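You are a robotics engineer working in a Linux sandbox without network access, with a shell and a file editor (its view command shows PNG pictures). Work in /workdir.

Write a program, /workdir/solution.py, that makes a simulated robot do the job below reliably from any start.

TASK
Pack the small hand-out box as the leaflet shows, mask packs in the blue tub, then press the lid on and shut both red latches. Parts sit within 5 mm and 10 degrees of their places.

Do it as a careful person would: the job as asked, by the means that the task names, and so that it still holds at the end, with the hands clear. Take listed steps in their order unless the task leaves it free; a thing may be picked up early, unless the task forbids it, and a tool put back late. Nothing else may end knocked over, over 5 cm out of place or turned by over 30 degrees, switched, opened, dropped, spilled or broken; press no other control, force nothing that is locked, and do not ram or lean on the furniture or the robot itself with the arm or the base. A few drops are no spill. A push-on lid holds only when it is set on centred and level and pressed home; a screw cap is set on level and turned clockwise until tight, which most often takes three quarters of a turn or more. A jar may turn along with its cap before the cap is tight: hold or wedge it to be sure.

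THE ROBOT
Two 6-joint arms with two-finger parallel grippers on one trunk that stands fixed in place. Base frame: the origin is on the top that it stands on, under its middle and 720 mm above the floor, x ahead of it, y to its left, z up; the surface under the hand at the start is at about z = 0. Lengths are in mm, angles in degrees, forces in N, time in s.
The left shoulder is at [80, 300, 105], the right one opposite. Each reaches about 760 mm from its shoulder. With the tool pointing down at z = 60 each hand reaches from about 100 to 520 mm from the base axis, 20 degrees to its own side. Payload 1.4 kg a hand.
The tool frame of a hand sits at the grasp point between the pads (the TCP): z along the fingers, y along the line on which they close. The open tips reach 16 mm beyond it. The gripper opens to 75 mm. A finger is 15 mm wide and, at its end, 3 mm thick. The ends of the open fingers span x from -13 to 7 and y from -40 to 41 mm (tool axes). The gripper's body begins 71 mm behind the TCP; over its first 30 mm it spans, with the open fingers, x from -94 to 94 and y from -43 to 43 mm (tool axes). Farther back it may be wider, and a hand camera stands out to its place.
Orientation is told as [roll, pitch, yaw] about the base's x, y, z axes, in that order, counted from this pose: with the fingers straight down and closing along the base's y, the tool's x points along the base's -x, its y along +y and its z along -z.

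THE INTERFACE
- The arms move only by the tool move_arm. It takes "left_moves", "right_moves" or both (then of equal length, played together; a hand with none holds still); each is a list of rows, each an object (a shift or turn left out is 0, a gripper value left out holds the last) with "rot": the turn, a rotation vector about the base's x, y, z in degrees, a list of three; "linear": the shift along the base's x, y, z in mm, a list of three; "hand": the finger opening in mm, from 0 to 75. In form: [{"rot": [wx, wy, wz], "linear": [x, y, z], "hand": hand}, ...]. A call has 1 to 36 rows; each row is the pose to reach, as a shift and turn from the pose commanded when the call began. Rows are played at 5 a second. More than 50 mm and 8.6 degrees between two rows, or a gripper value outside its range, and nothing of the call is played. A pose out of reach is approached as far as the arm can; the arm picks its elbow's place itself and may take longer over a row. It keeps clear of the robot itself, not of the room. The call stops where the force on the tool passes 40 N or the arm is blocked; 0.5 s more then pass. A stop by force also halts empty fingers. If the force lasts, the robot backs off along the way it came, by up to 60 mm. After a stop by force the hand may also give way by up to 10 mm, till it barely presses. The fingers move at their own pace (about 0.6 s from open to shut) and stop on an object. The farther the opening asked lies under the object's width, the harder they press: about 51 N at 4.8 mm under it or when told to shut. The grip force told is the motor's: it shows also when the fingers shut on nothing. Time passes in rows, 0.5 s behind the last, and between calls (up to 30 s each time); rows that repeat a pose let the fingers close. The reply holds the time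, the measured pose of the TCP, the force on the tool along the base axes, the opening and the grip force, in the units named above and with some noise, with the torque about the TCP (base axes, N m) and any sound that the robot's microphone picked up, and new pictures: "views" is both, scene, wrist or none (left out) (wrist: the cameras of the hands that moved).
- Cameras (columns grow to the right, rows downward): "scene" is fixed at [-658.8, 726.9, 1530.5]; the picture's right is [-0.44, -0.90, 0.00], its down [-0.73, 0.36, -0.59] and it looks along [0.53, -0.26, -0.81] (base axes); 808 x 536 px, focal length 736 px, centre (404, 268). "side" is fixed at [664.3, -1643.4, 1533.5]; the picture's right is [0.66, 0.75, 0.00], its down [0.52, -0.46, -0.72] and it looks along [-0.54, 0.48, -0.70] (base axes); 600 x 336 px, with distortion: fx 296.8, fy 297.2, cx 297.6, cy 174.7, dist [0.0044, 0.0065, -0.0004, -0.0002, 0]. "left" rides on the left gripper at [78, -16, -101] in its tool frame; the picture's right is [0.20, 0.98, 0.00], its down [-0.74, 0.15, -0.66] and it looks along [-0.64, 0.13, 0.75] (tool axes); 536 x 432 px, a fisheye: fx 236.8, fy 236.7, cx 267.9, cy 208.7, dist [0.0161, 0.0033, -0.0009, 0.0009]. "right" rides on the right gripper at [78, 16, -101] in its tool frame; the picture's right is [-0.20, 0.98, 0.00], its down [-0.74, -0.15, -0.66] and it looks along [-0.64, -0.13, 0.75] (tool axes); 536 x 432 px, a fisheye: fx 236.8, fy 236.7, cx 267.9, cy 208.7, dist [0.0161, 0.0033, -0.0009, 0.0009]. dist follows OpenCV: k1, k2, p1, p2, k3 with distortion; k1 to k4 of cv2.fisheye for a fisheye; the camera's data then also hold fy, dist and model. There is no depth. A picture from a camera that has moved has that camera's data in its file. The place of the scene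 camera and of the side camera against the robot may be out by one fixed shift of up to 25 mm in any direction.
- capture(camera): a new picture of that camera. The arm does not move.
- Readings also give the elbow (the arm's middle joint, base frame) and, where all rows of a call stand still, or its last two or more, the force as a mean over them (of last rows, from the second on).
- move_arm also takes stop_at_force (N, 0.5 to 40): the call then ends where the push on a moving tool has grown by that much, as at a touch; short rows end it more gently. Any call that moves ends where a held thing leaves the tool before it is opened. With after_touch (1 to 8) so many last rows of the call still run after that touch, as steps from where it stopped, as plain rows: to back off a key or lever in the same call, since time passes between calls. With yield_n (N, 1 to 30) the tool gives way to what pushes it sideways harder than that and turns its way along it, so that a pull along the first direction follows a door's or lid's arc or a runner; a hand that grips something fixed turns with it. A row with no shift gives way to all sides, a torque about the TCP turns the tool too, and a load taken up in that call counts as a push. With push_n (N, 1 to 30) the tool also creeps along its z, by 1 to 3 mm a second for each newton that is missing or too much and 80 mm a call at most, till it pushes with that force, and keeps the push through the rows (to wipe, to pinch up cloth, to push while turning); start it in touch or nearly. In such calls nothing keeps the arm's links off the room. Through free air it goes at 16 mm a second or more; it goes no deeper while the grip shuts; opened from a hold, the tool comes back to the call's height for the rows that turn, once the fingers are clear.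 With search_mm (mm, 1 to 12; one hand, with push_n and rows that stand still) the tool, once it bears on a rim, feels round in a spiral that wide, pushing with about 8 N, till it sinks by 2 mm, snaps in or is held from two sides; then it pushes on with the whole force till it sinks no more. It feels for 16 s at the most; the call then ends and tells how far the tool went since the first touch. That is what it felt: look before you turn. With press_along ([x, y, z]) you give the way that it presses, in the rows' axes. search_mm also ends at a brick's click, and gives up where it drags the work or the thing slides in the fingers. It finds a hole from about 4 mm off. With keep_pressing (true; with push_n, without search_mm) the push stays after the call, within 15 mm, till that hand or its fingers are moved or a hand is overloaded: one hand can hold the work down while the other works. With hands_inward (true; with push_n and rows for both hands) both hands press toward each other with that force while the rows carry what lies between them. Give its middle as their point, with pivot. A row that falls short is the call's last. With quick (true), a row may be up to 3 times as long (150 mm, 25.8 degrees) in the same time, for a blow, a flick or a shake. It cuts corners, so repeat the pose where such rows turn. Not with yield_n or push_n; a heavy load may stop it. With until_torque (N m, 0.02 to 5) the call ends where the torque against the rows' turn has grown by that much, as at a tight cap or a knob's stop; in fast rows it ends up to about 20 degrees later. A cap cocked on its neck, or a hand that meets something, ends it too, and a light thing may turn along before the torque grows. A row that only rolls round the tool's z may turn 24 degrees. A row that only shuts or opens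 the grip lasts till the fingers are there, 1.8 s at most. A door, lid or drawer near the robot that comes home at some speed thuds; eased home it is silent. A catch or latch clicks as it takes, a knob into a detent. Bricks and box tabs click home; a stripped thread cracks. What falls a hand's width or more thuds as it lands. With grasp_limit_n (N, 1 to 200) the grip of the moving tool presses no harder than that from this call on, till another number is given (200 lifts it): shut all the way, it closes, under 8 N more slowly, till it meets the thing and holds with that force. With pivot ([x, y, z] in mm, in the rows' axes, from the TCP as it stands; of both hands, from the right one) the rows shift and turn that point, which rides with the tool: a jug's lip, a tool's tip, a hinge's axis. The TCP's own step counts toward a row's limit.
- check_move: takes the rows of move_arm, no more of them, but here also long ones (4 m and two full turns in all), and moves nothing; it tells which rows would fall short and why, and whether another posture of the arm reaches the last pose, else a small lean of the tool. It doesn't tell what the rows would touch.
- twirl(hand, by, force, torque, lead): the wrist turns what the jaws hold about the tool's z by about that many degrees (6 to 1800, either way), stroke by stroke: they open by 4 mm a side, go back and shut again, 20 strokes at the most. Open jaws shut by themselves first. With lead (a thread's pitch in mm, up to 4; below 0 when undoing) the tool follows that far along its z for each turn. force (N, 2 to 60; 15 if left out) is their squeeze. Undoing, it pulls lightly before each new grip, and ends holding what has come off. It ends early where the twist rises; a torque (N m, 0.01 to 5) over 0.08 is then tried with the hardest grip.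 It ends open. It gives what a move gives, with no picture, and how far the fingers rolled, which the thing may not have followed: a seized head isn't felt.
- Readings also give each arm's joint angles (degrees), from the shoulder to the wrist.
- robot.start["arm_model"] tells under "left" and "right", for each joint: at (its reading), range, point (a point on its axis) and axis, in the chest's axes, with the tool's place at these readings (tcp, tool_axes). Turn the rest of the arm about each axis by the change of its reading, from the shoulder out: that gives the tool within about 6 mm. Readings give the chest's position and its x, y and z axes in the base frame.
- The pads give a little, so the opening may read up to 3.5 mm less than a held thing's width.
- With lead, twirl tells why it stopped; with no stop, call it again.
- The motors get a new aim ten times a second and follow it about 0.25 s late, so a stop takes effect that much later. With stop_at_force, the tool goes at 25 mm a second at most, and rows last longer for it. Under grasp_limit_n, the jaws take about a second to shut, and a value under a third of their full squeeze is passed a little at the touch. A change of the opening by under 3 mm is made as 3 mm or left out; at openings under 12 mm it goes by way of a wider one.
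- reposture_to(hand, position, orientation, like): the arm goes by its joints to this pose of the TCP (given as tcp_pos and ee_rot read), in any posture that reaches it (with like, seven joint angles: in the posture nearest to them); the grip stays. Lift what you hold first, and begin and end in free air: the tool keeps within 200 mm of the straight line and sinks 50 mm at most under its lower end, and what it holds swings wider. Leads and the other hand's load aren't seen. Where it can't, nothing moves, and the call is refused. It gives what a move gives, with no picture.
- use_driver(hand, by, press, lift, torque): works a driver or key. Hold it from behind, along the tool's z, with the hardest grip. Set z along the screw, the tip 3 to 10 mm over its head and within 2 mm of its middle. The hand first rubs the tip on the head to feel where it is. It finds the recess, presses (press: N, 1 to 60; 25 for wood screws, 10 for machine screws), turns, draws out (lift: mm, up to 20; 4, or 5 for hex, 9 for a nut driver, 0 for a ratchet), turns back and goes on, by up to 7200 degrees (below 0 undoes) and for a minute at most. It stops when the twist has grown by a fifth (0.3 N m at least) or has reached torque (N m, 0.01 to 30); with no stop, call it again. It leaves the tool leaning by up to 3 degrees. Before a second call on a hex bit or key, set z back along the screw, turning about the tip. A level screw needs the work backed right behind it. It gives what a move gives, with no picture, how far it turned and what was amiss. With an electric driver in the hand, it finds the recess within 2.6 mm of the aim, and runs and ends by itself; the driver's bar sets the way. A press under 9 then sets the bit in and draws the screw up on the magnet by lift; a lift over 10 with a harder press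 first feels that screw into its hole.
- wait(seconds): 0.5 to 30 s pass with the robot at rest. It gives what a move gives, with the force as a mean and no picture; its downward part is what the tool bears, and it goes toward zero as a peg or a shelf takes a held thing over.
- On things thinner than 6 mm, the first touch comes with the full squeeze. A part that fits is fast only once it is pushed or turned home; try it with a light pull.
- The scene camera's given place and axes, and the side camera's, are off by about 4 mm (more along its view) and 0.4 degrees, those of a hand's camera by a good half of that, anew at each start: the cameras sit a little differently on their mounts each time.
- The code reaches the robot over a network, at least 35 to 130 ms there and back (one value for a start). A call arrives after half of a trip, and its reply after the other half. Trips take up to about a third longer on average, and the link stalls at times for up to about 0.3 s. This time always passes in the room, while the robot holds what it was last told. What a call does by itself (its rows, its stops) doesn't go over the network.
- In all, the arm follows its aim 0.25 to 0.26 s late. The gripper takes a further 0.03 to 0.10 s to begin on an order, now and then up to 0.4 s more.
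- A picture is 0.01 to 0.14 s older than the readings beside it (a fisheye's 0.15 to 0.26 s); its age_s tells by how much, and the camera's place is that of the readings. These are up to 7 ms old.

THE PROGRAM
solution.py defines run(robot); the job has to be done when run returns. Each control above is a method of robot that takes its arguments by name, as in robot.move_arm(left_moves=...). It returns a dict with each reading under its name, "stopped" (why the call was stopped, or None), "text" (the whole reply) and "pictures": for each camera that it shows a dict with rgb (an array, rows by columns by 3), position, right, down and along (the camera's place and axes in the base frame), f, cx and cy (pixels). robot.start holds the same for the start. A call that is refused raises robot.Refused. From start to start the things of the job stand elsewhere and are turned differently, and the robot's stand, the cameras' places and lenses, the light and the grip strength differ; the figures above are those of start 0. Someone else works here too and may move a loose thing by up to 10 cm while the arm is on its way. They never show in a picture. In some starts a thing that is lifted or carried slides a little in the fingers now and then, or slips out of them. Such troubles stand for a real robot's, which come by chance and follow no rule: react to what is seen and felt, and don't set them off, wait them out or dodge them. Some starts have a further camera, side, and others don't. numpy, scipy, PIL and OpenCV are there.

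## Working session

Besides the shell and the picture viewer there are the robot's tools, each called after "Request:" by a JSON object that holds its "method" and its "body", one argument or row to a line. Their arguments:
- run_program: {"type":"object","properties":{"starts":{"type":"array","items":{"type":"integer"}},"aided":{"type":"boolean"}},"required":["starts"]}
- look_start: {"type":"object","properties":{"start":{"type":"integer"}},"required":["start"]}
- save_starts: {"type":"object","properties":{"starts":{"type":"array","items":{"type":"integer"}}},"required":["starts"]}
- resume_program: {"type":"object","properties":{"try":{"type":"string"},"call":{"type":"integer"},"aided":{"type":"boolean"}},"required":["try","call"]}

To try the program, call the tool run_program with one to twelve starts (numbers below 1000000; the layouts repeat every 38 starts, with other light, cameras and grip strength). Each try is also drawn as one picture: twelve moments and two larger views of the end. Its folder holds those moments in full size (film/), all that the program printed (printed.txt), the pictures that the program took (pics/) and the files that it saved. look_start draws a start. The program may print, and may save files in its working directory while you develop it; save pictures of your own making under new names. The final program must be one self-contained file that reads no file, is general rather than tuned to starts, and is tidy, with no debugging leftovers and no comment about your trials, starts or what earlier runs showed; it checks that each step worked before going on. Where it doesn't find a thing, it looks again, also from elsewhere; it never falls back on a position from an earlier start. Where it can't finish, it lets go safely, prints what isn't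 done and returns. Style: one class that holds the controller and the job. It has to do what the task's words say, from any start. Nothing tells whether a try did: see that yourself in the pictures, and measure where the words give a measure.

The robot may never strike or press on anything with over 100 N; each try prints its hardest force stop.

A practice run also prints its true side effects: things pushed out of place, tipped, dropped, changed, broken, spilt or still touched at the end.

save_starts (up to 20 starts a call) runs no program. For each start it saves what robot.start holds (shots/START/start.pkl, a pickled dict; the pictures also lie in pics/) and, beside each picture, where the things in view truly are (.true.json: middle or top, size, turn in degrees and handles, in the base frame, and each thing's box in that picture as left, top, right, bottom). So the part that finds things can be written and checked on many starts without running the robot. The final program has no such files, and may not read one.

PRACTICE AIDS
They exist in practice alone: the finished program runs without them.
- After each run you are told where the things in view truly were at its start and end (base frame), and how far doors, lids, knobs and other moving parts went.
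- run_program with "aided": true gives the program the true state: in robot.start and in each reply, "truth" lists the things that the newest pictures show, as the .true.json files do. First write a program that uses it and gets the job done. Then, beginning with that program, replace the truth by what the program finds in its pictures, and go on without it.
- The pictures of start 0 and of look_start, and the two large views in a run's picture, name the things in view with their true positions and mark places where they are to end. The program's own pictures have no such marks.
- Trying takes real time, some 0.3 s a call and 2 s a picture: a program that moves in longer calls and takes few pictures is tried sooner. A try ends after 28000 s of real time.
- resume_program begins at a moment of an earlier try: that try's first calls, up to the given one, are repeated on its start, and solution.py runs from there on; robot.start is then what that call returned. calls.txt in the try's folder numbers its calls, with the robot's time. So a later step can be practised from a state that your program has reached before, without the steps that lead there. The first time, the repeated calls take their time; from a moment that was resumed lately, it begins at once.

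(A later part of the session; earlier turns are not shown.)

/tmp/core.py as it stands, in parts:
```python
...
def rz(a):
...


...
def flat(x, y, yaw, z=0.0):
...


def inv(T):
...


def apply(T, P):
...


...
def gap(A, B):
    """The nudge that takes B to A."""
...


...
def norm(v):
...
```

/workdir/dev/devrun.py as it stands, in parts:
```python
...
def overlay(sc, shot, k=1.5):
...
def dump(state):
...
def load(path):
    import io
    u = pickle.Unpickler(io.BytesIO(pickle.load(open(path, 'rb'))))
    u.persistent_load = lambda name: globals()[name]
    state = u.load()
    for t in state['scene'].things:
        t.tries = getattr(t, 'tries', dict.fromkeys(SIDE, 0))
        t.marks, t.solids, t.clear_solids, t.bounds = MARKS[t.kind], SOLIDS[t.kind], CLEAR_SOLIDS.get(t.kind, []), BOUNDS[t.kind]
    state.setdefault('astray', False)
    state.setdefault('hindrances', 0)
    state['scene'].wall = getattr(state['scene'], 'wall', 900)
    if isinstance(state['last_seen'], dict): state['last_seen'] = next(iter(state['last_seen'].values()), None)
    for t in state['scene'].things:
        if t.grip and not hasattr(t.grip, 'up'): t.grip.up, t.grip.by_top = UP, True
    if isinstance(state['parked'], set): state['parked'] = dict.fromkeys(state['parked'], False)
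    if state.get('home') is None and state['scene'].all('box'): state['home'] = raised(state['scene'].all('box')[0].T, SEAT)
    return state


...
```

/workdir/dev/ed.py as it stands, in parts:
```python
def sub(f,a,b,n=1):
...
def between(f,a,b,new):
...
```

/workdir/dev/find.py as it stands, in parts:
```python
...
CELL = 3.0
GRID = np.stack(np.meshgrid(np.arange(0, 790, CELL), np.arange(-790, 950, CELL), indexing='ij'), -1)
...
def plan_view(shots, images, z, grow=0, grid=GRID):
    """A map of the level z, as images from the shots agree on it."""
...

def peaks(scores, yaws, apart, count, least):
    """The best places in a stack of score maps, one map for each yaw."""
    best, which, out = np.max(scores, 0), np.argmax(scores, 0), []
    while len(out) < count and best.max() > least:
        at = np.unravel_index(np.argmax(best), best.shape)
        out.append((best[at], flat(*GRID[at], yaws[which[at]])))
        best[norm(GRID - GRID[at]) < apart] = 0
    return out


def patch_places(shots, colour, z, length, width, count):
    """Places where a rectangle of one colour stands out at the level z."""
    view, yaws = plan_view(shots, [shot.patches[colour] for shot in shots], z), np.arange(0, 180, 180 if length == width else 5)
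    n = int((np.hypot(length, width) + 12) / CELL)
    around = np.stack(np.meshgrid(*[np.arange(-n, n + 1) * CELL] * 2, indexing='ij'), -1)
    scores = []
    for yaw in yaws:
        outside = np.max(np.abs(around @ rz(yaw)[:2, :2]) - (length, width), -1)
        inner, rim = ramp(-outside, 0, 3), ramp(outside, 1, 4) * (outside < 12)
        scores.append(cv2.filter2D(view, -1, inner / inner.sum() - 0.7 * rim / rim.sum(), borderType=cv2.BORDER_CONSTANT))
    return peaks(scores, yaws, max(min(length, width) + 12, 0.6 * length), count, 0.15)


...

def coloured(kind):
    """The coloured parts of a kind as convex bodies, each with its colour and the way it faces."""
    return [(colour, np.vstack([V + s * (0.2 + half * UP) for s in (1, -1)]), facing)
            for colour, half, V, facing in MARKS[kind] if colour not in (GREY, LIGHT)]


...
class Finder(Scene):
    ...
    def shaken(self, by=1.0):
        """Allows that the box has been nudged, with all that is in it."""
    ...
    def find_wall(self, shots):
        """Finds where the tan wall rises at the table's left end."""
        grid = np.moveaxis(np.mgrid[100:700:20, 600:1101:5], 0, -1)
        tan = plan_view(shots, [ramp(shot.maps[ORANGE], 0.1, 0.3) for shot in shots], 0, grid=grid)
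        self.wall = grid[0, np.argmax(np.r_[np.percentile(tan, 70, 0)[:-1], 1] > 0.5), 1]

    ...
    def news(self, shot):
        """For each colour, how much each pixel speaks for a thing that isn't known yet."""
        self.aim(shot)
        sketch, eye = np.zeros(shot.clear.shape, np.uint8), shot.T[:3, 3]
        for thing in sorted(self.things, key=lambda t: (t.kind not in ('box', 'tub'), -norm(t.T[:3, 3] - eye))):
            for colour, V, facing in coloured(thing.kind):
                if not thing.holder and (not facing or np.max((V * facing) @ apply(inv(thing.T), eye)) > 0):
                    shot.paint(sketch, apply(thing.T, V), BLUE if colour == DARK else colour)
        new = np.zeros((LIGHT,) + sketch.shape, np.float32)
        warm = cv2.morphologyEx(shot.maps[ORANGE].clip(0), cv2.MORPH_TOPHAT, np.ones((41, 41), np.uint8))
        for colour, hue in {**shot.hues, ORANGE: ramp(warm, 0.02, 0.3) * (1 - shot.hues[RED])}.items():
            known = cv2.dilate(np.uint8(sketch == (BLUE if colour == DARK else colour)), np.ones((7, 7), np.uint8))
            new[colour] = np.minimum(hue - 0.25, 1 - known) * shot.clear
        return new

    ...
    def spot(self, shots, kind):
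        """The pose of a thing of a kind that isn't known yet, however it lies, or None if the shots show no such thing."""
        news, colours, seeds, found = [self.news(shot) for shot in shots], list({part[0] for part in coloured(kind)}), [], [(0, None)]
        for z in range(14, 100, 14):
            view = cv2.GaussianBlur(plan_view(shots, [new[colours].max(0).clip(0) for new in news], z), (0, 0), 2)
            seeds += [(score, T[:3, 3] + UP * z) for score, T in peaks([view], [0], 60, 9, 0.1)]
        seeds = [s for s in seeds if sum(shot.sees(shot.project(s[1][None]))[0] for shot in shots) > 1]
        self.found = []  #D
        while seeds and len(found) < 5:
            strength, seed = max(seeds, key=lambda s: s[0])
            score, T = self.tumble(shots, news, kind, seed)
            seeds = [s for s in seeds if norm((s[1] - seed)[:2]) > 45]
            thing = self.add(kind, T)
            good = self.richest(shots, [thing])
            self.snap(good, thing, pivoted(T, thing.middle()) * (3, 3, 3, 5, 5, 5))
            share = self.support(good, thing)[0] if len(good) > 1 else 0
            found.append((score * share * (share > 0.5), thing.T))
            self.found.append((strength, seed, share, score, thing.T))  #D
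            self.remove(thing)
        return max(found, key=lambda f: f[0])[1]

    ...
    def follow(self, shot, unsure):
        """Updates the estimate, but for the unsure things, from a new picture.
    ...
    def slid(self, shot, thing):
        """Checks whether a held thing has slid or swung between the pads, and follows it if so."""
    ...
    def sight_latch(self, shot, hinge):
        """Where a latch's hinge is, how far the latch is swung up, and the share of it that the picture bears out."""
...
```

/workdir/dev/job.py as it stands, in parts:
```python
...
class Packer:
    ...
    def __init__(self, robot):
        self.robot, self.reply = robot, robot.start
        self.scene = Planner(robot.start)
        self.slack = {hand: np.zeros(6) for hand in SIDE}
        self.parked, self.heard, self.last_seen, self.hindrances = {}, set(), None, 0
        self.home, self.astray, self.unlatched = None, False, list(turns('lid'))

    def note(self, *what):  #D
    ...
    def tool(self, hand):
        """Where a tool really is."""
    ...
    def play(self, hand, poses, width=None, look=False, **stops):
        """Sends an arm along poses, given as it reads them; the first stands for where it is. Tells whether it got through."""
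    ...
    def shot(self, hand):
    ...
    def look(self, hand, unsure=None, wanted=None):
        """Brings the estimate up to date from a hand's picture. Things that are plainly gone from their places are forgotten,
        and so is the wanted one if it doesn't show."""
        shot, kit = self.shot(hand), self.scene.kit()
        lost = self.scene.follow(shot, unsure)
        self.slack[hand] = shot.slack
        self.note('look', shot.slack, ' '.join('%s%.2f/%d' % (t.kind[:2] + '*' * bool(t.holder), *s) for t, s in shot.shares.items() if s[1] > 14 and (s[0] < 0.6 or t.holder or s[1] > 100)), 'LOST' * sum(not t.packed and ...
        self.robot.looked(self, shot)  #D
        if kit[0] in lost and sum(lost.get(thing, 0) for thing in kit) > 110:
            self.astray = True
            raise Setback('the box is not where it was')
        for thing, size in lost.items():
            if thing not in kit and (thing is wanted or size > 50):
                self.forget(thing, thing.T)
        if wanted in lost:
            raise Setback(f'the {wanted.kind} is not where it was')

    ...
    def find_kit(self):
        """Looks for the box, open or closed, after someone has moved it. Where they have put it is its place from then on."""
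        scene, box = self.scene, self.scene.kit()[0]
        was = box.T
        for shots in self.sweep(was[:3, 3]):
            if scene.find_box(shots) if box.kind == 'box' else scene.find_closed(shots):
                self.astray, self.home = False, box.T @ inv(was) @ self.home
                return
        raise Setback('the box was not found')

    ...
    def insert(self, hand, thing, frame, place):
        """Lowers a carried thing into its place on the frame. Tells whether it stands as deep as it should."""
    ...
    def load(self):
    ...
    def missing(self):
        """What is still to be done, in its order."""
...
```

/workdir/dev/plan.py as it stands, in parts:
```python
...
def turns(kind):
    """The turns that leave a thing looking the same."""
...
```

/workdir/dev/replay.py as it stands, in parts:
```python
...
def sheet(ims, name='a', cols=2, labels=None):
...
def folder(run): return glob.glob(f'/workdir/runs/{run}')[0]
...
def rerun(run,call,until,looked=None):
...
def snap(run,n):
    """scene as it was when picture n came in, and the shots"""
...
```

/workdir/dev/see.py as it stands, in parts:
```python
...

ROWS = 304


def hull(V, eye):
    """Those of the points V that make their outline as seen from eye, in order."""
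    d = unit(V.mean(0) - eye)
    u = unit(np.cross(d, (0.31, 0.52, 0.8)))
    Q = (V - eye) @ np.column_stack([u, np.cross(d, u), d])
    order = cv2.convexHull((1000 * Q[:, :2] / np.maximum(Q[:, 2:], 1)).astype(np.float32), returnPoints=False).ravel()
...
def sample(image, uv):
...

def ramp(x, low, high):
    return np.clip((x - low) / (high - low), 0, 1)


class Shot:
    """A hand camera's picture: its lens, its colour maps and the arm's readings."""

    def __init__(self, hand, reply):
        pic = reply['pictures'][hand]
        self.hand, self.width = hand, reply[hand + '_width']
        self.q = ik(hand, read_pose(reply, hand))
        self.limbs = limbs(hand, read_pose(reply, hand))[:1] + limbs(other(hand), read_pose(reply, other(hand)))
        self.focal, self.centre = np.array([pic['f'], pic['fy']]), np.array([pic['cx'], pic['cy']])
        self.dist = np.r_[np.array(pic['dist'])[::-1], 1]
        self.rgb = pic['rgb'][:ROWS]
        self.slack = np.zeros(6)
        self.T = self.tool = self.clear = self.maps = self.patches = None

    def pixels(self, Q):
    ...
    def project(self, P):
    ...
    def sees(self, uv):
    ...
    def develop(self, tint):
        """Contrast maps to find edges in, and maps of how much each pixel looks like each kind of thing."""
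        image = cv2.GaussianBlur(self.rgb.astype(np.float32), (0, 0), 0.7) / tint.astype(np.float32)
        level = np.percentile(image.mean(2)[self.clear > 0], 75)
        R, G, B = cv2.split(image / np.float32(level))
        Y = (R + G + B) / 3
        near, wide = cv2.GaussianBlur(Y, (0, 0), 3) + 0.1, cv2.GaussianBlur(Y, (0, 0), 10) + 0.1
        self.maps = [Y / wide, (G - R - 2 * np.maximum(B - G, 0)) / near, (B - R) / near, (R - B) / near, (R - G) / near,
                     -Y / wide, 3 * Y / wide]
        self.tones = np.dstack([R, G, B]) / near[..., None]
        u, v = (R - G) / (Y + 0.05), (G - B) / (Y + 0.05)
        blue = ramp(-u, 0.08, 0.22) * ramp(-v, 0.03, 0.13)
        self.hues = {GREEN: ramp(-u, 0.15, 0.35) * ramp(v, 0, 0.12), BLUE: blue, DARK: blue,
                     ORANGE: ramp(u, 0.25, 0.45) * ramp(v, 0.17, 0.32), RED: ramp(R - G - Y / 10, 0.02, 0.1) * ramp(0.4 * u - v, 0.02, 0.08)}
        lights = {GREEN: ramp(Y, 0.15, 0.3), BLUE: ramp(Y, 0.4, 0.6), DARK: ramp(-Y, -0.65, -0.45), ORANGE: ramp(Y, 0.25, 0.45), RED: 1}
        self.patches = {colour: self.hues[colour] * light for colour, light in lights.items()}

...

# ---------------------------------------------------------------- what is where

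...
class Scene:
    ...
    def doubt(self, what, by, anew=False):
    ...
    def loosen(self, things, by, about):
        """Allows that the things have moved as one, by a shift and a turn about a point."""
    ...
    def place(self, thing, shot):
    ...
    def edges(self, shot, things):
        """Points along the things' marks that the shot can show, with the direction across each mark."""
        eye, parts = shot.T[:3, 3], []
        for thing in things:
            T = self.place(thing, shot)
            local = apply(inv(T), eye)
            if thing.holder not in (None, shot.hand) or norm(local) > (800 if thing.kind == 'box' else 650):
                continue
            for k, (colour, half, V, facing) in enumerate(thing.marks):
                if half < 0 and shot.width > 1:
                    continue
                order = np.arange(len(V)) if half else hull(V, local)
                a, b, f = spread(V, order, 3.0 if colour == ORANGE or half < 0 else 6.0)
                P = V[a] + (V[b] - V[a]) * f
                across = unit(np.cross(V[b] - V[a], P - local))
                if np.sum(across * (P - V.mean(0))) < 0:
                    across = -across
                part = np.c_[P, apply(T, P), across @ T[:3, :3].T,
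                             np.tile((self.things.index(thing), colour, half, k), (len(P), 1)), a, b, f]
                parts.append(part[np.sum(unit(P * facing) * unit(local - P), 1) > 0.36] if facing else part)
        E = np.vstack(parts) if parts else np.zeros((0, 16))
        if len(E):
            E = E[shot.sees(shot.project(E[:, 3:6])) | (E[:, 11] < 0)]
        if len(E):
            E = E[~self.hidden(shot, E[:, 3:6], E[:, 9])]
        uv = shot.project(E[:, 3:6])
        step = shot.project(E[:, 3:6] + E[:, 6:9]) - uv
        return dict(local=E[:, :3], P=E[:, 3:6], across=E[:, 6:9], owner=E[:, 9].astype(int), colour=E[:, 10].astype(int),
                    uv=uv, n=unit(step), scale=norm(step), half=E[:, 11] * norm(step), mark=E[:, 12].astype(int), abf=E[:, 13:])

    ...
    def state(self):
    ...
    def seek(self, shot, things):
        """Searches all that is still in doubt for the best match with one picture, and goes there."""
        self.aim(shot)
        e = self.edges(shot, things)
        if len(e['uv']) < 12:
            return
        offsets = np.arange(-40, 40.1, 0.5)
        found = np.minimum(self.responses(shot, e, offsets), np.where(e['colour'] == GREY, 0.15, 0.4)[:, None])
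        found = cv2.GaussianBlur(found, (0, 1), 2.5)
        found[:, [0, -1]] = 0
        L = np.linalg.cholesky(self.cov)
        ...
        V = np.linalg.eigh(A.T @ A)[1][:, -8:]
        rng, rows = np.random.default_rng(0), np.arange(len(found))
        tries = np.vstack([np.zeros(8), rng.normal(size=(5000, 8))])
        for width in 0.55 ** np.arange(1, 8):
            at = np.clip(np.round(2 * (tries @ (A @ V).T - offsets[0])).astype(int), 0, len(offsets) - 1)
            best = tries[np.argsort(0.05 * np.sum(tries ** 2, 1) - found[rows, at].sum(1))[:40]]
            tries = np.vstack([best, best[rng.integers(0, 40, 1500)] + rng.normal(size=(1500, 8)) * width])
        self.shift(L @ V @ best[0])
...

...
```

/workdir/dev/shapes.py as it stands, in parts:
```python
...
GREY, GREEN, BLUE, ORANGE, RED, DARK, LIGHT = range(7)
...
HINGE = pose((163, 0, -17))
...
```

View /workdir/v/a.png

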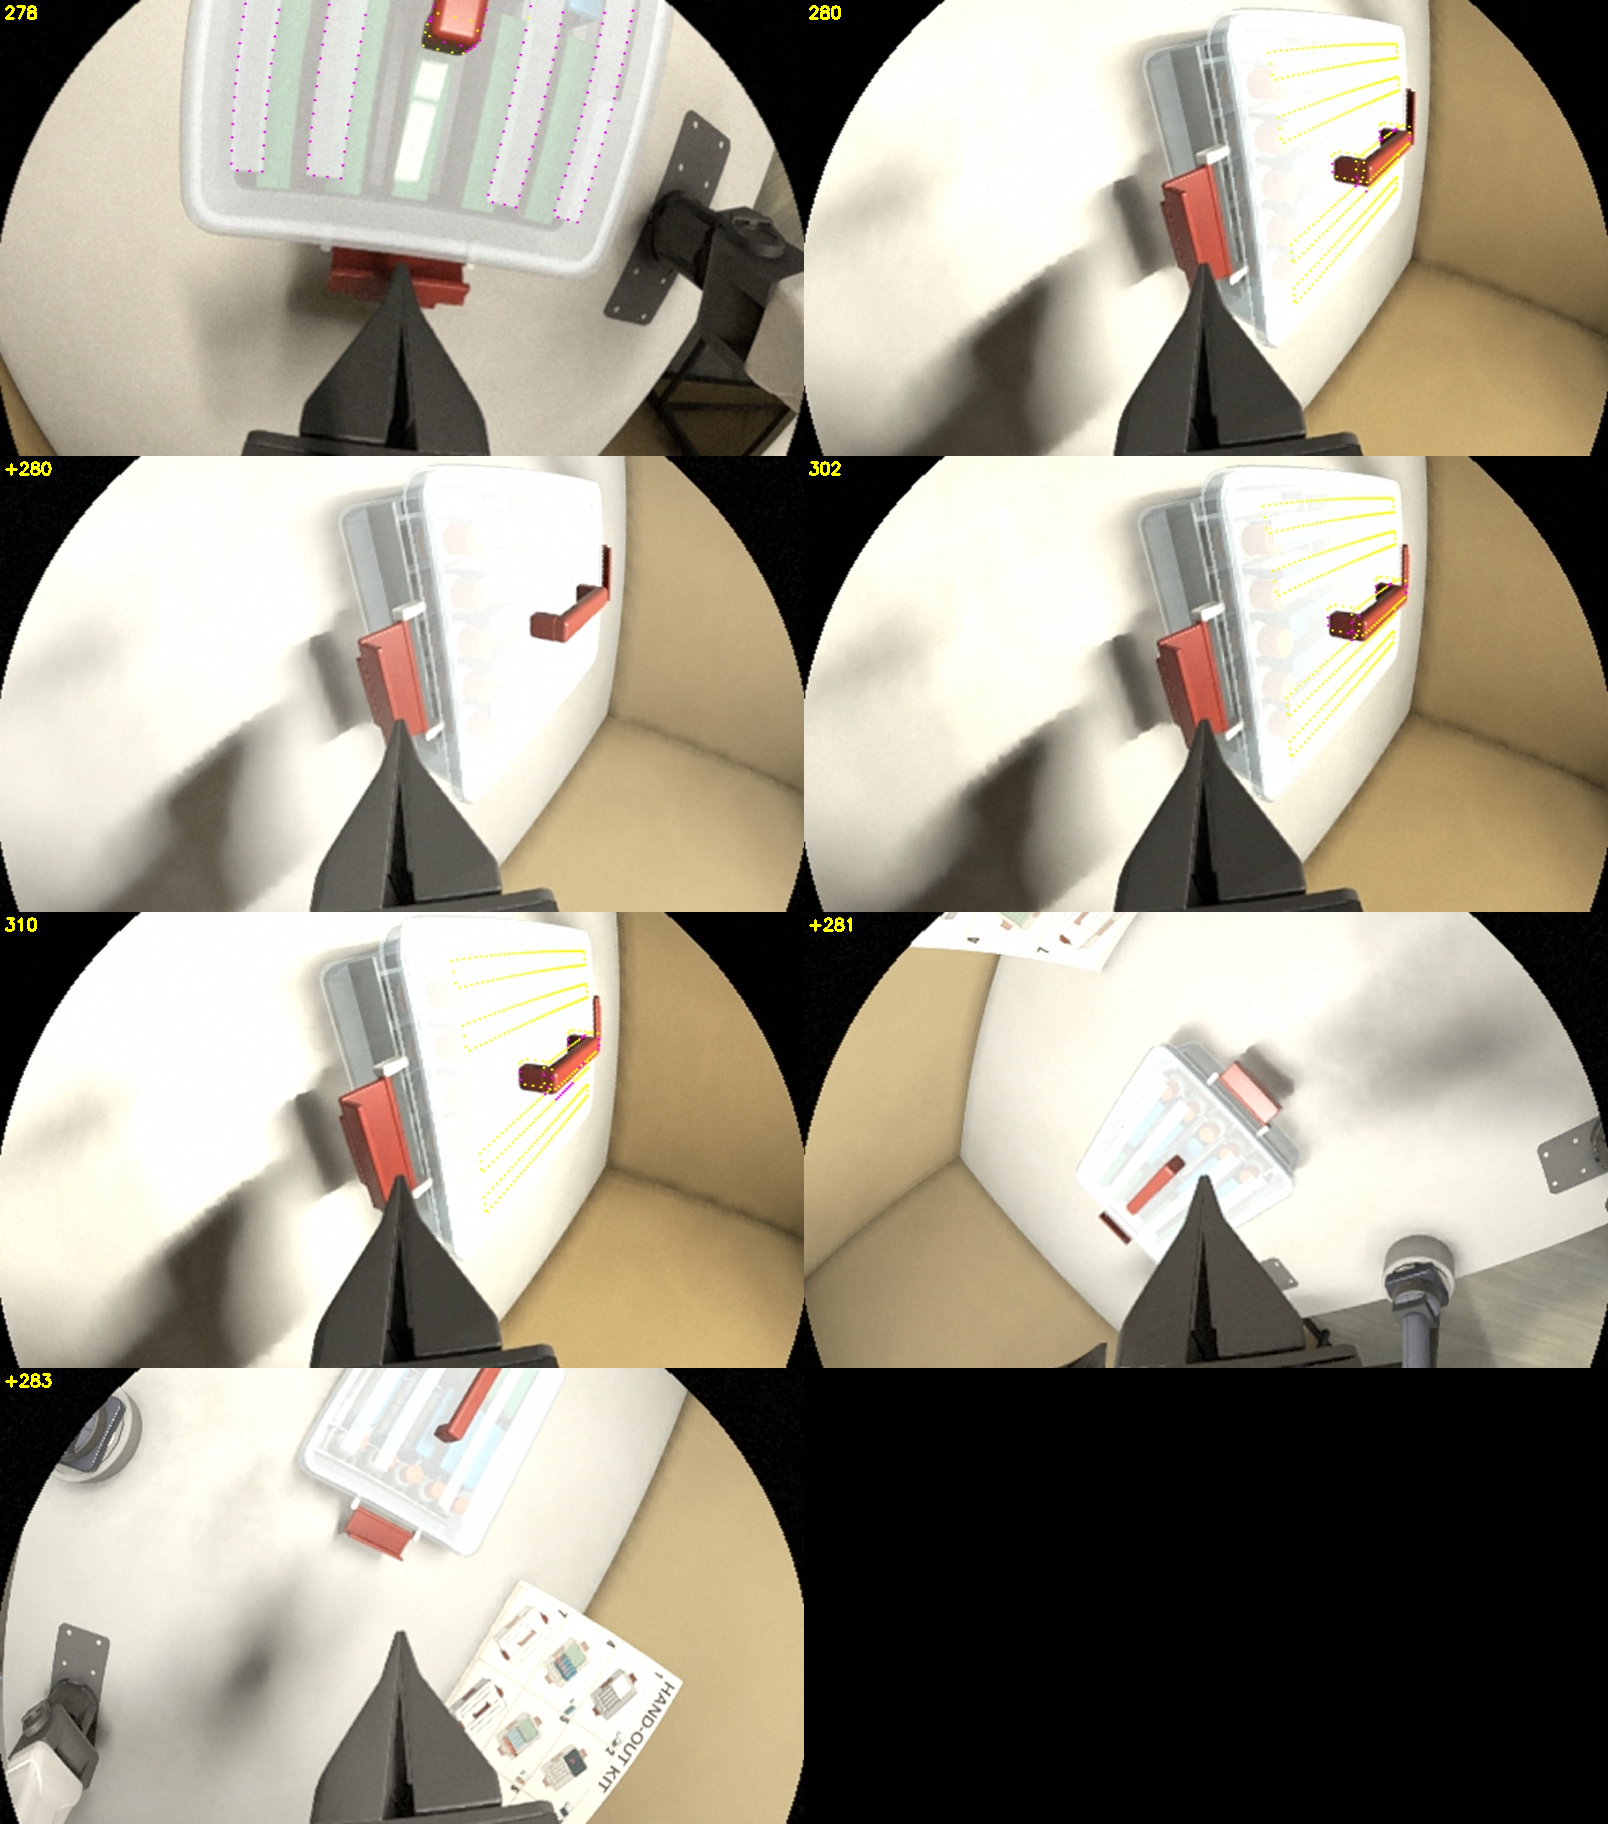

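```bash
cd /workdir/dev; grep -n "\.maps\|\.patches\|\.tones\|\.hues" shapes.py see.py find.py plan.py job.py devrun.py | cut -c1-170; cat > /tmp/e7.py <<'EOF'
from ed import *
sub('see.py', '''ROWS = 304
''', '''ROWS = 304
# How a colour stands out, told from a pixel's tones: red, green, blue and grey, each against its surroundings.
CONTRASTS = {GREY: lambda R, G, B, Y: Y, DARK: lambda R, G, B, Y: -Y, LIGHT: lambda R, G, B, Y: 3 * Y,
             BLUE: lambda R, G, B, Y: B - R, ORANGE: lambda R, G, B, Y: R - B, RED: lambda R, G, B, Y: R - G,
             GREEN: lambda R, G, B, Y: G - R - 2 * np.maximum(B - G, 0)}
# The brightness at which a pixel begins to count for a thing of each colour, and at which it counts in full.
SHADES = {GREEN: (0.15, 0.3), BLUE: (0.4, 0.6), DARK: (0.65, 0.45), ORANGE: (0.25, 0.45), RED: (-1, 0)}
''')
sub('see.py', '''def ramp(x, low, high):
    return np.clip((x - low) / (high - low), 0, 1)
''', '''def ramp(x, low, high):
    return np.clip((x - low) / (high - low), 0, 1)


def stand_out(tones, colour):
    return CONTRASTS[colour](*np.moveaxis(tones, -1, 0))
''')
sub('see.py', '''        self.T = self.tool = self.clear = self.maps = self.patches = None
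''', '''        self.glare = cv2.blur(self.rgb[..., 1], (7, 7))
        self.T = self.tool = self.clear = self.light = self.tones = self.hues = None
''')
between('see.py', '''        Y = (R + G + B) / 3
''', '''# ---------------------------------------------------------------- what is where''', '''        Y = self.light = (R + G + B) / 3
        near, wide = cv2.GaussianBlur(Y, (0, 0), 3) + 0.1, cv2.GaussianBlur(Y, (0, 0), 10) + 0.1
        self.tones = np.dstack([R / near, G / near, B / near, Y / wide])
        u, v = (R - G) / (Y + 0.05), (G - B) / (Y + 0.05)
        blue = ramp(-u, 0.08, 0.22) * ramp(-v, 0.03, 0.13)
        self.hues = {GREEN: ramp(-u, 0.15, 0.35) * ramp(v, 0, 0.12), BLUE: blue, DARK: blue,
                     ORANGE: ramp(u, 0.25, 0.45) * ramp(v, 0.17, 0.32), RED: ramp(R - G - Y / 10, 0.02, 0.1) * ramp(0.4 * u - v, 0.02, 0.08)}

    def patch(self, colour):
        return self.hues[colour] * ramp(self.light, *SHADES[colour])

    def contrast(self, colour, uv, n, half, offsets):
        """How much each offset along n looks like the end of a patch of that colour or, with a half width, like a bright strip."""
        def at(o):
            return uv[:, None] + n[:, None] * o[..., None]

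        def fall(o):
            inner, outer = sample(self.tones, at(o - 0.8)), sample(self.tones, at(o + 0.8))
            return stand_out(inner, colour) - stand_out(outer, colour), (inner - outer)[..., :3]

        offsets = np.broadcast_to(offsets, (len(uv), len(offsets)))
        if half.max() > 0:
            half = np.maximum(half, 1.2)[:, None]
            return np.sqrt(np.maximum(fall(offsets + half)[0], 0) * np.maximum(-fall(offsets - half)[0], 0))
        found, change = fall(offsets)
        if colour in (DARK, LIGHT):
            return np.maximum(found, 0)
        return np.maximum(found, 0) + 0.35 * norm(change) * sample(self.hues[colour], at(offsets - 2.2))


''')
sub('see.py', '''            E = E[shot.sees(shot.project(E[:, 3:6])) | (E[:, 11] < 0)]
''', '''            uv = shot.project(E[:, 3:6])
            washed_out = np.isin(E[:, 10], (GREY, LIGHT)) & (sample(shot.glare, uv) > 246)
            E = E[shot.sees(uv) & ~washed_out | (E[:, 11] < 0)]
''')
sub('see.py', '''        rng, rows = np.random.default_rng(0), np.arange(len(found))
        tries = np.vstack([np.zeros(8), rng.normal(size=(5000, 8))])
        for width in 0.55 ** np.arange(1, 8):
            at = np.clip(np.round(2 * (tries @ (A @ V).T - offsets[0])).astype(int), 0, len(offsets) - 1)
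            best = tries[np.argsort(0.05 * np.sum(tries ** 2, 1) - found[rows, at].sum(1))[:40]]
''', '''        rng, rows, moves = np.random.default_rng(0), np.arange(len(found)), (A @ V).T

        def cost(tries):
            at = np.clip(np.round(2 * (tries @ moves - offsets[0])).astype(int), 0, len(offsets) - 1)
            return 0.05 * np.sum(tries ** 2, 1) - found[rows, at].sum(1)

        tries = np.vstack([np.zeros(8), rng.normal(size=(5000, 8))])
        for width in 0.55 ** np.arange(1, 8):
            best = tries[np.argsort(np.concatenate([cost(part) for part in np.array_split(tries, 20)]))[:40]]
''')
sub('find.py', '''def peaks(scores, yaws, apart, count, least):
    """The best places in a stack of score maps, one map for each yaw."""
    best, which, out = np.max(scores, 0), np.argmax(scores, 0), []
''', '''def peaks(score, yaws, apart, count, least):
    """The best places in the maps that score gives for each of the yaws."""
    best, which, out = np.zeros(GRID.shape[:2]), np.zeros(GRID.shape[:2]), []
    for yaw in yaws:
        found = score(yaw)
        best, which = np.maximum(best, found), np.where(found > best, yaw, which)
''')
sub('find.py', "flat(*GRID[at], yaws[which[at]])", "flat(*GRID[at], which[at])")
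between('find.py', "    view, yaws = plan_view(shots, [shot.patches[colour]", "def coloured(kind):", '''    view, yaws = plan_view(shots, [shot.patch(colour) for shot in shots], z), np.arange(0, 180, 180 if length == width else 5)
    n = int((np.hypot(length, width) + 12) / CELL)
    around = np.stack(np.meshgrid(*[np.arange(-n, n + 1) * CELL] * 2, indexing='ij'), -1)

    def score(yaw):
        outside = np.max(np.abs(around @ rz(yaw)[:2, :2]) - (length, width), -1)
        inner, rim = ramp(-outside, 0, 3), ramp(outside, 1, 4) * (outside < 12)
        return cv2.filter2D(view, -1, inner / inner.sum() - 0.7 * rim / rim.sum(), borderType=cv2.BORDER_CONSTANT)

    return peaks(score, yaws, max(min(length, width) + 12, 0.6 * length), count, 0.15)


def box_places(shots):
    """Places with a red latch at either end."""
    view = cv2.GaussianBlur(plan_view(shots, [shot.patch(RED) for shot in shots], 62, 9), (0, 0), 4)

    def score(yaw):
        a, b = [sample(view, (GRID - GRID[0, 0] + s * 175 * rz(yaw)[:2, 0])[..., ::-1] / CELL) for s in (1, -1)]
        return np.sqrt(a * b)

    return peaks(score, range(0, 180, 2), 50, 3, 0.1)


''')
sub('find.py', "ramp(shot.maps[ORANGE], 0.1, 0.3)", "ramp(stand_out(shot.tones, ORANGE), 0.1, 0.3)")
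sub('find.py', "shot.maps[ORANGE].clip(0)", "stand_out(shot.tones, ORANGE).clip(0)")
sub('find.py', "peaks([view], [0], 60, 9, 0.1)", "peaks(lambda yaw: view, [0], 60, 9, 0.1)")
sub('job.py', '''        self.home, self.astray, self.unlatched = None, False, list(turns('lid'))
''', '''        self.home, self.astray, self.reassured, self.unlatched = None, False, None, list(turns('lid'))
''')
sub('job.py', "sum(lost.get(thing, 0) for thing in kit) > 110:", "sum(lost.get(thing, 0) for thing in kit) > 110 and self.reassured != self.missing():")
sub('job.py', '''        """Looks for the box, open or closed, after someone has moved it. Where they have put it is its place from then on."""
''', '''        """Looks for the box, open or closed, which someone may have moved. Where they have put it is its place from then on.
        If it hasn't moved, it isn't looked for again in this part of the job."""
''')
sub('job.py', '''                self.astray, self.home = False, box.T @ inv(was) @ self.home
''', '''                self.astray, self.home = False, box.T @ inv(was) @ self.home
                self.reassured = self.missing() if norm(gap(box.T, was)) < 12 else None
''')
sub('devrun.py', "    state.setdefault('astray', False)\n", "    state.setdefault('astray', False)\n    state.setdefault('reassured', None)\n")
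EOF
PYTHONPATH=. python3 /tmp/e7.py; python3 t74.py 042_start156 60
```

```text
see.py:60:        self.T = self.tool = self.clear = self.maps = self.patches = None
see.py:102:        self.maps = [Y / wide, (G - R - 2 * np.maximum(B - G, 0)) / near, (B - R) / near, (R - B) / near, (R - G) / near,
see.py:104:        self.tones = np.dstack([R, G, B]) / near[..., None]
see.py:107:        self.hues = {GREEN: ramp(-u, 0.15, 0.35) * ramp(v, 0, 0.12), BLUE: blue, DARK: blue,
see.py:110:        self.patches = {colour: self.hues[colour] * light for colour, light in lights.items()}
see.py:120:        offsets, image = np.broadcast_to(offsets, (len(uv), len(offsets))), self.maps[colour]
see.py:125:        if colour in self.hues and colour != DARK:
see.py:126:            found += 0.35 * norm(fall(self.tones, offsets)) * sample(self.hues[colour], at(offsets - 2.2))
find.py:39:    view, yaws = plan_view(shots, [shot.patches[colour] for shot in shots], z), np.arange(0, 180, 180 if length == width else 5)
find.py:52:    view = cv2.GaussianBlur(plan_view(shots, [shot.patches[RED] for shot in shots], 62, 9), (0, 0), 4)
find.py:124:        tan = plan_view(shots, [ramp(shot.maps[ORANGE], 0.1, 0.3) for shot in shots], 0, grid=grid)
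find.py:201:        warm = cv2.morphologyEx(shot.maps[ORANGE].clip(0), cv2.MORPH_TOPHAT, np.ones((41, 41), np.uint8))
find.py:202:        for colour, hue in {**shot.hues, ORANGE: ramp(warm, 0.02, 0.3) * (1 - shot.hues[RED])}.items():
find.py:368:            red, clear = shot.hues[RED][latch], shot.clear[latch]
start (10, 10)
import (83, 82)
shot (92, 92) (109, 109)
find_box (228, 228) (236, 260)
end (226, 265)
```

```bash
cd /workdir/dev; cat > /tmp/reg.py <<'EOF'
import sys; sys.path.insert(0,sys.argv[1])
from replay import *
out={}; t0=time.time()
for run in ('042_start165','042_start161','041_start266','040_start150'):
    ns=sorted(int(os.path.basename(f)[:-4]) for f in glob.glob(folder(run)+'/look/[0-9]*.jpg'))
    for n in ns[::3]+([280,302,310] if '165' in run else []):
        try: sc,(shot,)=snap(run,n)
        except Exception as e: continue
        th=[t for t in sc.things if t.holder==shot.hand]
        if th and not sc.slid(shot,th[0]): sc.loosen(th,th[0].play(),apply(th[0].T,th[0].grip.at))
        sc.shaken(); lost=sc.follow(shot,None)
        out[run,n]={i:(t.kind,inv(shot.T)@sc.place(t,shot),shot.shares[t]) for i,t in enumerate(sc.things) if t in shot.shares and shot.shares[t][1]>30 and norm(sc.place(t,shot)[:3,3]-shot.T[:3,3])<300}
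pickle.dump(out,open(sys.argv[2],'wb')); print(time.time()-t0)
EOF
(cd /tmp; python3 reg.py /tmp/dev_bak10 /tmp/old.pkl & python3 reg.py /workdir/dev /tmp/new.pkl; wait); cat > /tmp/cmp.py <<'EOF'
import sys; sys.path.insert(0,'/workdir/dev')
from replay import *
a,b=pickle.load(open('/tmp/old.pkl','rb')),pickle.load(open('/tmp/new.pkl','rb')); d={}
for k in a:
    for i in a[k]:
        if i in b.get(k,{}):
            g=gap(a[k][i][1],b[k][i][1]); d.setdefault(a[k][i][0],[]).append((norm(g[:3]),norm(g[3:]),a[k][i][2][0],b[k][i][2][0]))
            if norm(g[:3])>1.2: print(k,a[k][i][0],g,np.round(a[k][i][2],2).tolist(),np.round(b[k][i][2],2).tolist())
np.set_printoptions(precision=2)
for k,v in d.items(): print(k,len(v),np.mean(v,0))
EOF
python3 /tmp/cmp.py
```

```text
162.81634974479675
163.88372445106506
('042_start161', 173) wipes [ 2.3 -0.3  0.2  0.6  1.7  1.6] [0.59, 52.57] [0.88, 37.74]
tub 47 [0.04 0.02 0.86 0.86]
mask 129 [0.06 0.03 0.9  0.91]
box 79 [0.06 0.02 0.79 0.79]
wipes 134 [0.1  0.05 0.78 0.79]
bottle 99 [0.12 0.05 0.81 0.81]
lid 19 [0.01 0.01 0.75 0.77]
```

```bash
cd /workdir/dev; cat > t75.py <<'EOF'
from replay import *
ims=[]
for n in (280,302,310,336):
    sc,(shot,)=snap('042_start165',n); lid=sc.things[0]; was=lid.T
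    sc.doubt(lid,(3,3,.3,.1,.1,.8)); lost=sc.follow(shot,None)
    print(n,[np.round(s,2).tolist() for s in shot.shares.values()],bool(lost),gap(lid.T,was))
    for turn in turns('lid'):
        ex=lid.T@turn@HINGE
        if norm(ex[:3,3]-shot.tool[:3,3])<150:
            h,a,s=sc.sight_latch(shot,ex); print('   latch',a,(inv(ex)@h)[:3,3],round(s,2))
    ims.append(overlay(sc,shot))
sheet(ims)
EOF
python3 t75.py; (python3 t74.py 041_start266 130 | tail -5 & python3 t74.py 042_start161 341 | tail -5; wait)
```

```text
280 [[0.76, 68.01]] False [ 4.   4.7 -0.3  0.1 -0.2 -0.6]
   latch -8.0 [-2.   1.   0.3] 0.97
302 [[0.77, 67.29]] False [ 4.3  3.7 -0.1  0.1  0.  -0.4]
   latch -12.0 [-3.  2.  0.] 0.95
310 [[0.83, 60.08]] False [ 4.8  2.9 -0.1  0.   0.  -0.2]
   latch -10.5 [0.  0.5 0.5] 0.96
336 [[0.85, 64.27]] False [ 3.7  2.7 -0.   0.   0.  -0.1]
   latch -12.0 [-1.   0.5  0.3] 0.96
Setback: 'left'
Setback: 'left'
Setback: 'left'
Not done: tub, mask, mask, mask, mask, mask, wipes, wipes, wipes, wipes, wipes, bottle, bottle, bottle, bottle, bottle, lid, latch, latch
end (233, 266)
Setback: 'left'
Setback: 'left'
Setback: 'left'
Not done: tub, mask, mask, mask, mask, mask, wipes, wipes, wipes, wipes, wipes, bottle, bottle, bottle, bottle, bottle, lid, latch, latch
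end (231, 332)
```

View /workdir/v/a.png

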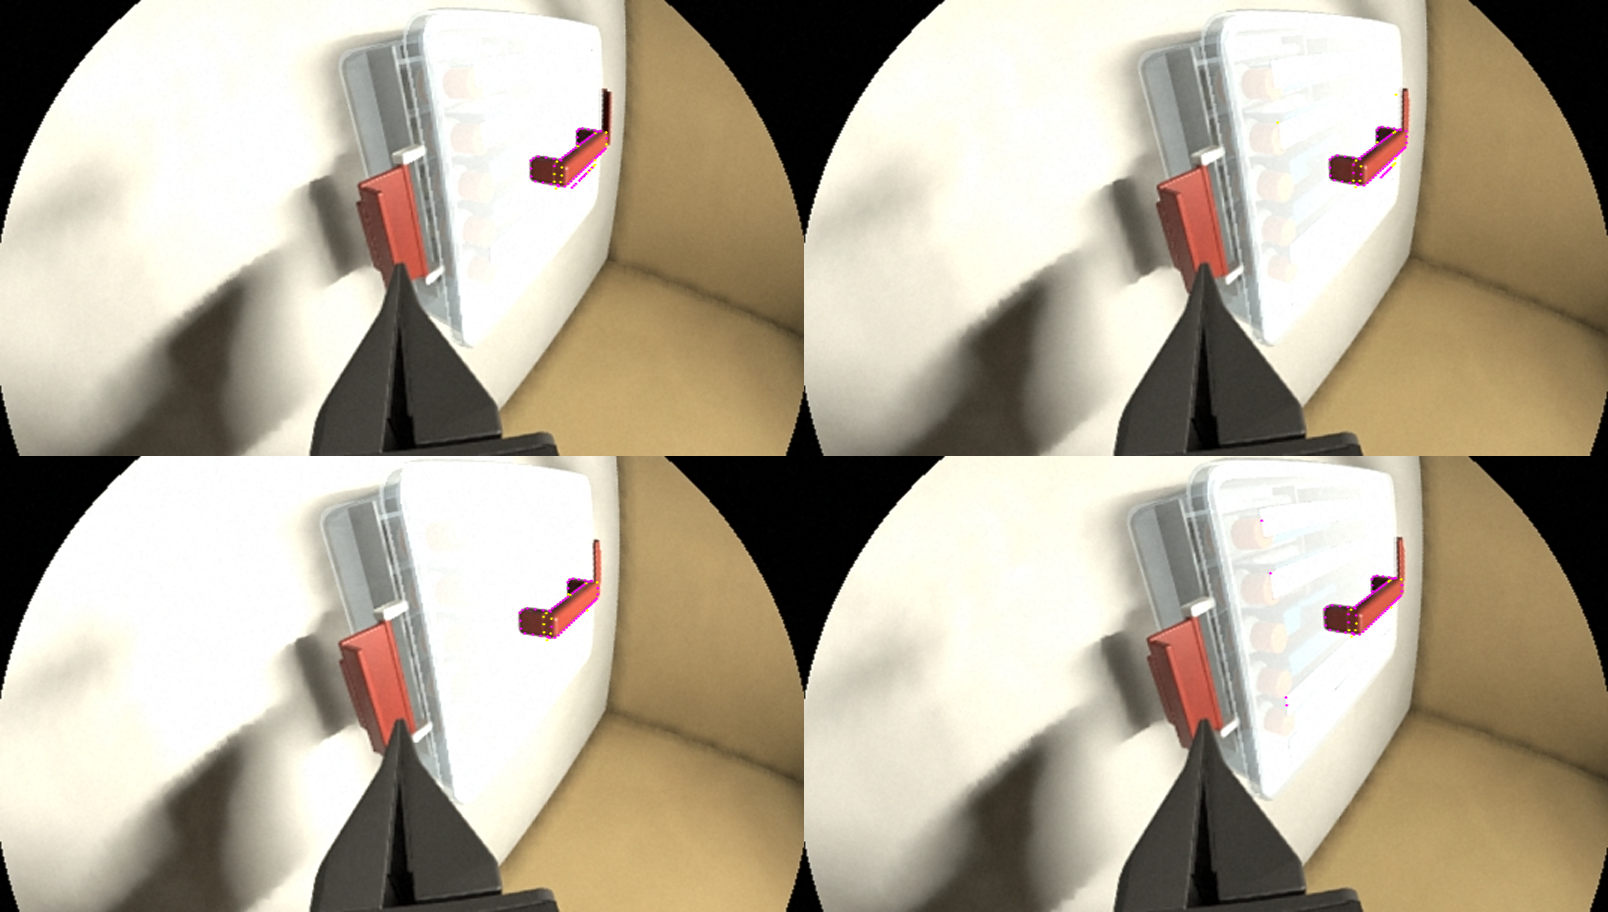

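Request:
{"method": "save_starts", "body": {
  "starts": [300,301,302,303,304,305,306,307,308,309,310,311,312,313,314,315,316,317,318,319]
}}

```text
shots/300: start.pkl, pics/000_scene.true.json, pics/000_right.true.json, pics/000_left.true.json, pics/000_side.true.json
shots/301: start.pkl, pics/000_scene.true.json, pics/000_right.true.json, pics/000_left.true.json
shots/302: start.pkl, pics/000_scene.true.json, pics/000_right.true.json, pics/000_left.true.json, pics/000_side.true.json
shots/303: start.pkl, pics/000_scene.true.json, pics/000_right.true.json, pics/000_left.true.json, pics/000_side.true.json
shots/304: start.pkl, pics/000_scene.true.json, pics/000_right.true.json, pics/000_left.true.json
shots/305: start.pkl, pics/000_scene.true.json, pics/000_right.true.json, pics/000_left.true.json, pics/000_side.true.json
shots/306: start.pkl, pics/000_scene.true.json, pics/000_right.true.json, pics/000_left.true.json, pics/000_side.true.json
shots/307: start.pkl, pics/000_scene.true.json, pics/000_right.true.json, pics/000_left.true.json, pics/000_side.true.json
shots/308: start.pkl, pics/000_scene.true.json, pics/000_right.true.json, pics/000_left.true.json
shots/309: start.pkl, pics/000_scene.true.json, pics/000_right.true.json, pics/000_left.true.json, pics/000_side.true.json
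shots/310: start.pkl, pics/000_scene.true.json, pics/000_right.true.json, pics/000_left.true.json
shots/311: start.pkl, pics/000_scene.true.json, pics/000_right.true.json, pics/000_left.true.json, pics/000_side.true.json
shots/312: start.pkl, pics/000_scene.true.json, pics/000_right.true.json, pics/000_left.true.json, pics/000_side.true.json
shots/313: start.pkl, pics/000_scene.true.json, pics/000_right.true.json, pics/000_left.true.json, pics/000_side.true.json
shots/314: start.pkl, pics/000_scene.true.json, pics/000_right.true.json, pics/000_left.true.json, pics/000_side.true.json
shots/315: start.pkl, pics/000_scene.true.json, pics/000_right.true.json, pics/000_left.true.json, pics/000_side.true.json
shots/316: start.pkl, pics/000_scene.true.json, pics/000_right.true.json, pics/000_left.true.json, pics/000_side.true.json
shots/317: start.pkl, pics/000_scene.true.json, pics/000_right.true.json, pics/000_left.true.json
shots/318: start.pkl, pics/000_scene.true.json, pics/000_right.true.json, pics/000_left.true.json, pics/000_side.true.json
shots/319: start.pkl, pics/000_scene.true.json, pics/000_right.true.json, pics/000_left.true.json
```

```bash
cd /workdir/dev; cat > t76.py <<'EOF'
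import tracemalloc
from replay import *
peak={}
def wrapm(cls,name):
    f=getattr(cls,name)
    def g(*a,**k):
        tracemalloc.reset_peak(); b=tracemalloc.get_traced_memory()[0]; r=f(*a,**k)
        peak[name]=max(peak.get(name,0),(tracemalloc.get_traced_memory()[1]-b)>>20); return r
    setattr(cls,name,g)
for n in 'follow choose latching slid route viewpoints handover spot aside'.split(): wrapm(Planner,n)
tracemalloc.start()
run=sys.argv[1]; cks=sorted(int(os.path.basename(f)[:-4]) for f in glob.glob(folder(run)+'/ck/*.pkl'))
for a,b in list(zip(cks,cks[1:]))[1:]:
    if a in eval(sys.argv[2]):
        try: rerun(run,a,b-1)
        except Exception as e: print(a,e)
print(peak)
EOF
(python3 t76.py 041_start266 "[29,35,43,186,315,328]" | tail -2 & python3 t76.py 042_start161 "list(range(15,22))+list(range(270,320))" | tail -2; wait)
```

```text
{'choose': 24, 'route': 0, 'follow': 7, 'slid': 0, 'latching': 10}
{'choose': 16, 'route': 0, 'follow': 5, 'spot': 148, 'viewpoints': 11, 'slid': 0, 'latching': 10}
```

Request:
{"method": "save_starts", "body": {
  "starts": [320,321,322,323,324,325,326,327,328,329,330,331,332,333,334,335,336,337,338,339]
}}

```text
shots/320: start.pkl, pics/000_scene.true.json, pics/000_right.true.json, pics/000_left.true.json
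shots/321: start.pkl, pics/000_scene.true.json, pics/000_right.true.json, pics/000_left.true.json, pics/000_side.true.json
shots/322: start.pkl, pics/000_scene.true.json, pics/000_right.true.json, pics/000_left.true.json, pics/000_side.true.json
shots/323: start.pkl, pics/000_scene.true.json, pics/000_right.true.json, pics/000_left.true.json
shots/324: start.pkl, pics/000_scene.true.json, pics/000_right.true.json, pics/000_left.true.json, pics/000_side.true.json
shots/325: start.pkl, pics/000_scene.true.json, pics/000_right.true.json, pics/000_left.true.json, pics/000_side.true.json
shots/326: start.pkl, pics/000_scene.true.json, pics/000_right.true.json, pics/000_left.true.json, pics/000_side.true.json
shots/327: start.pkl, pics/000_scene.true.json, pics/000_right.true.json, pics/000_left.true.json, pics/000_side.true.json
shots/328: start.pkl, pics/000_scene.true.json, pics/000_right.true.json, pics/000_left.true.json, pics/000_side.true.json
shots/329: start.pkl, pics/000_scene.true.json, pics/000_right.true.json, pics/000_left.true.json, pics/000_side.true.json
shots/330: start.pkl, pics/000_scene.true.json, pics/000_right.true.json, pics/000_left.true.json, pics/000_side.true.json
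shots/331: start.pkl, pics/000_scene.true.json, pics/000_right.true.json, pics/000_left.true.json, pics/000_side.true.json
shots/332: start.pkl, pics/000_scene.true.json, pics/000_right.true.json, pics/000_left.true.json, pics/000_side.true.json
shots/333: start.pkl, pics/000_scene.true.json, pics/000_right.true.json, pics/000_left.true.json, pics/000_side.true.json
shots/334: start.pkl, pics/000_scene.true.json, pics/000_right.true.json, pics/000_left.true.json, pics/000_side.true.json
shots/335: start.pkl, pics/000_scene.true.json, pics/000_right.true.json, pics/000_left.true.json, pics/000_side.true.json
shots/336: start.pkl, pics/000_scene.true.json, pics/000_right.true.json, pics/000_left.true.json, pics/000_side.true.json
shots/337: start.pkl, pics/000_scene.true.json, pics/000_right.true.json, pics/000_left.true.json
shots/338: start.pkl, pics/000_scene.true.json, pics/000_right.true.json, pics/000_left.true.json, pics/000_side.true.json
shots/339: start.pkl, pics/000_scene.true.json, pics/000_right.true.json, pics/000_left.true.json, pics/000_side.true.json
```

Request:
{"method": "save_starts", "body": {
  "starts": [340,341,342,343,344,345,346,347,348,349,350,351,352,353,354,355,356,357,358,359]
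}}

```text
shots/340: start.pkl, pics/000_scene.true.json, pics/000_right.true.json, pics/000_left.true.json
shots/341: start.pkl, pics/000_scene.true.json, pics/000_right.true.json, pics/000_left.true.json, pics/000_side.true.json
shots/342: start.pkl, pics/000_scene.true.json, pics/000_right.true.json, pics/000_left.true.json, pics/000_side.true.json
shots/343: start.pkl, pics/000_scene.true.json, pics/000_right.true.json, pics/000_left.true.json, pics/000_side.true.json
shots/344: start.pkl, pics/000_scene.true.json, pics/000_right.true.json, pics/000_left.true.json, pics/000_side.true.json
shots/345: start.pkl, pics/000_scene.true.json, pics/000_right.true.json, pics/000_left.true.json, pics/000_side.true.json
shots/346: start.pkl, pics/000_scene.true.json, pics/000_right.true.json, pics/000_left.true.json, pics/000_side.true.json
shots/347: start.pkl, pics/000_scene.true.json, pics/000_right.true.json, pics/000_left.true.json, pics/000_side.true.json
shots/348: start.pkl, pics/000_scene.true.json, pics/000_right.true.json, pics/000_left.true.json
shots/349: start.pkl, pics/000_scene.true.json, pics/000_right.true.json, pics/000_left.true.json, pics/000_side.true.json
shots/350: start.pkl, pics/000_scene.true.json, pics/000_right.true.json, pics/000_left.true.json, pics/000_side.true.json
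shots/351: start.pkl, pics/000_scene.true.json, pics/000_right.true.json, pics/000_left.true.json, pics/000_side.true.json
shots/352: start.pkl, pics/000_scene.true.json, pics/000_right.true.json, pics/000_left.true.json, pics/000_side.true.json
shots/353: start.pkl, pics/000_scene.true.json, pics/000_right.true.json, pics/000_left.true.json, pics/000_side.true.json
shots/354: start.pkl, pics/000_scene.true.json, pics/000_right.true.json, pics/000_left.true.json, pics/000_side.true.json
shots/355: start.pkl, pics/000_scene.true.json, pics/000_right.true.json, pics/000_left.true.json, pics/000_side.true.json
shots/356: start.pkl, pics/000_scene.true.json, pics/000_right.true.json, pics/000_left.true.json, pics/000_side.true.json
shots/357: start.pkl, pics/000_scene.true.json, pics/000_right.true.json, pics/000_left.true.json, pics/000_side.true.json
shots/358: start.pkl, pics/000_scene.true.json, pics/000_right.true.json, pics/000_left.true.json, pics/000_side.true.json
shots/359: start.pkl, pics/000_scene.true.json, pics/000_right.true.json, pics/000_left.true.json, pics/000_side.true.json
```

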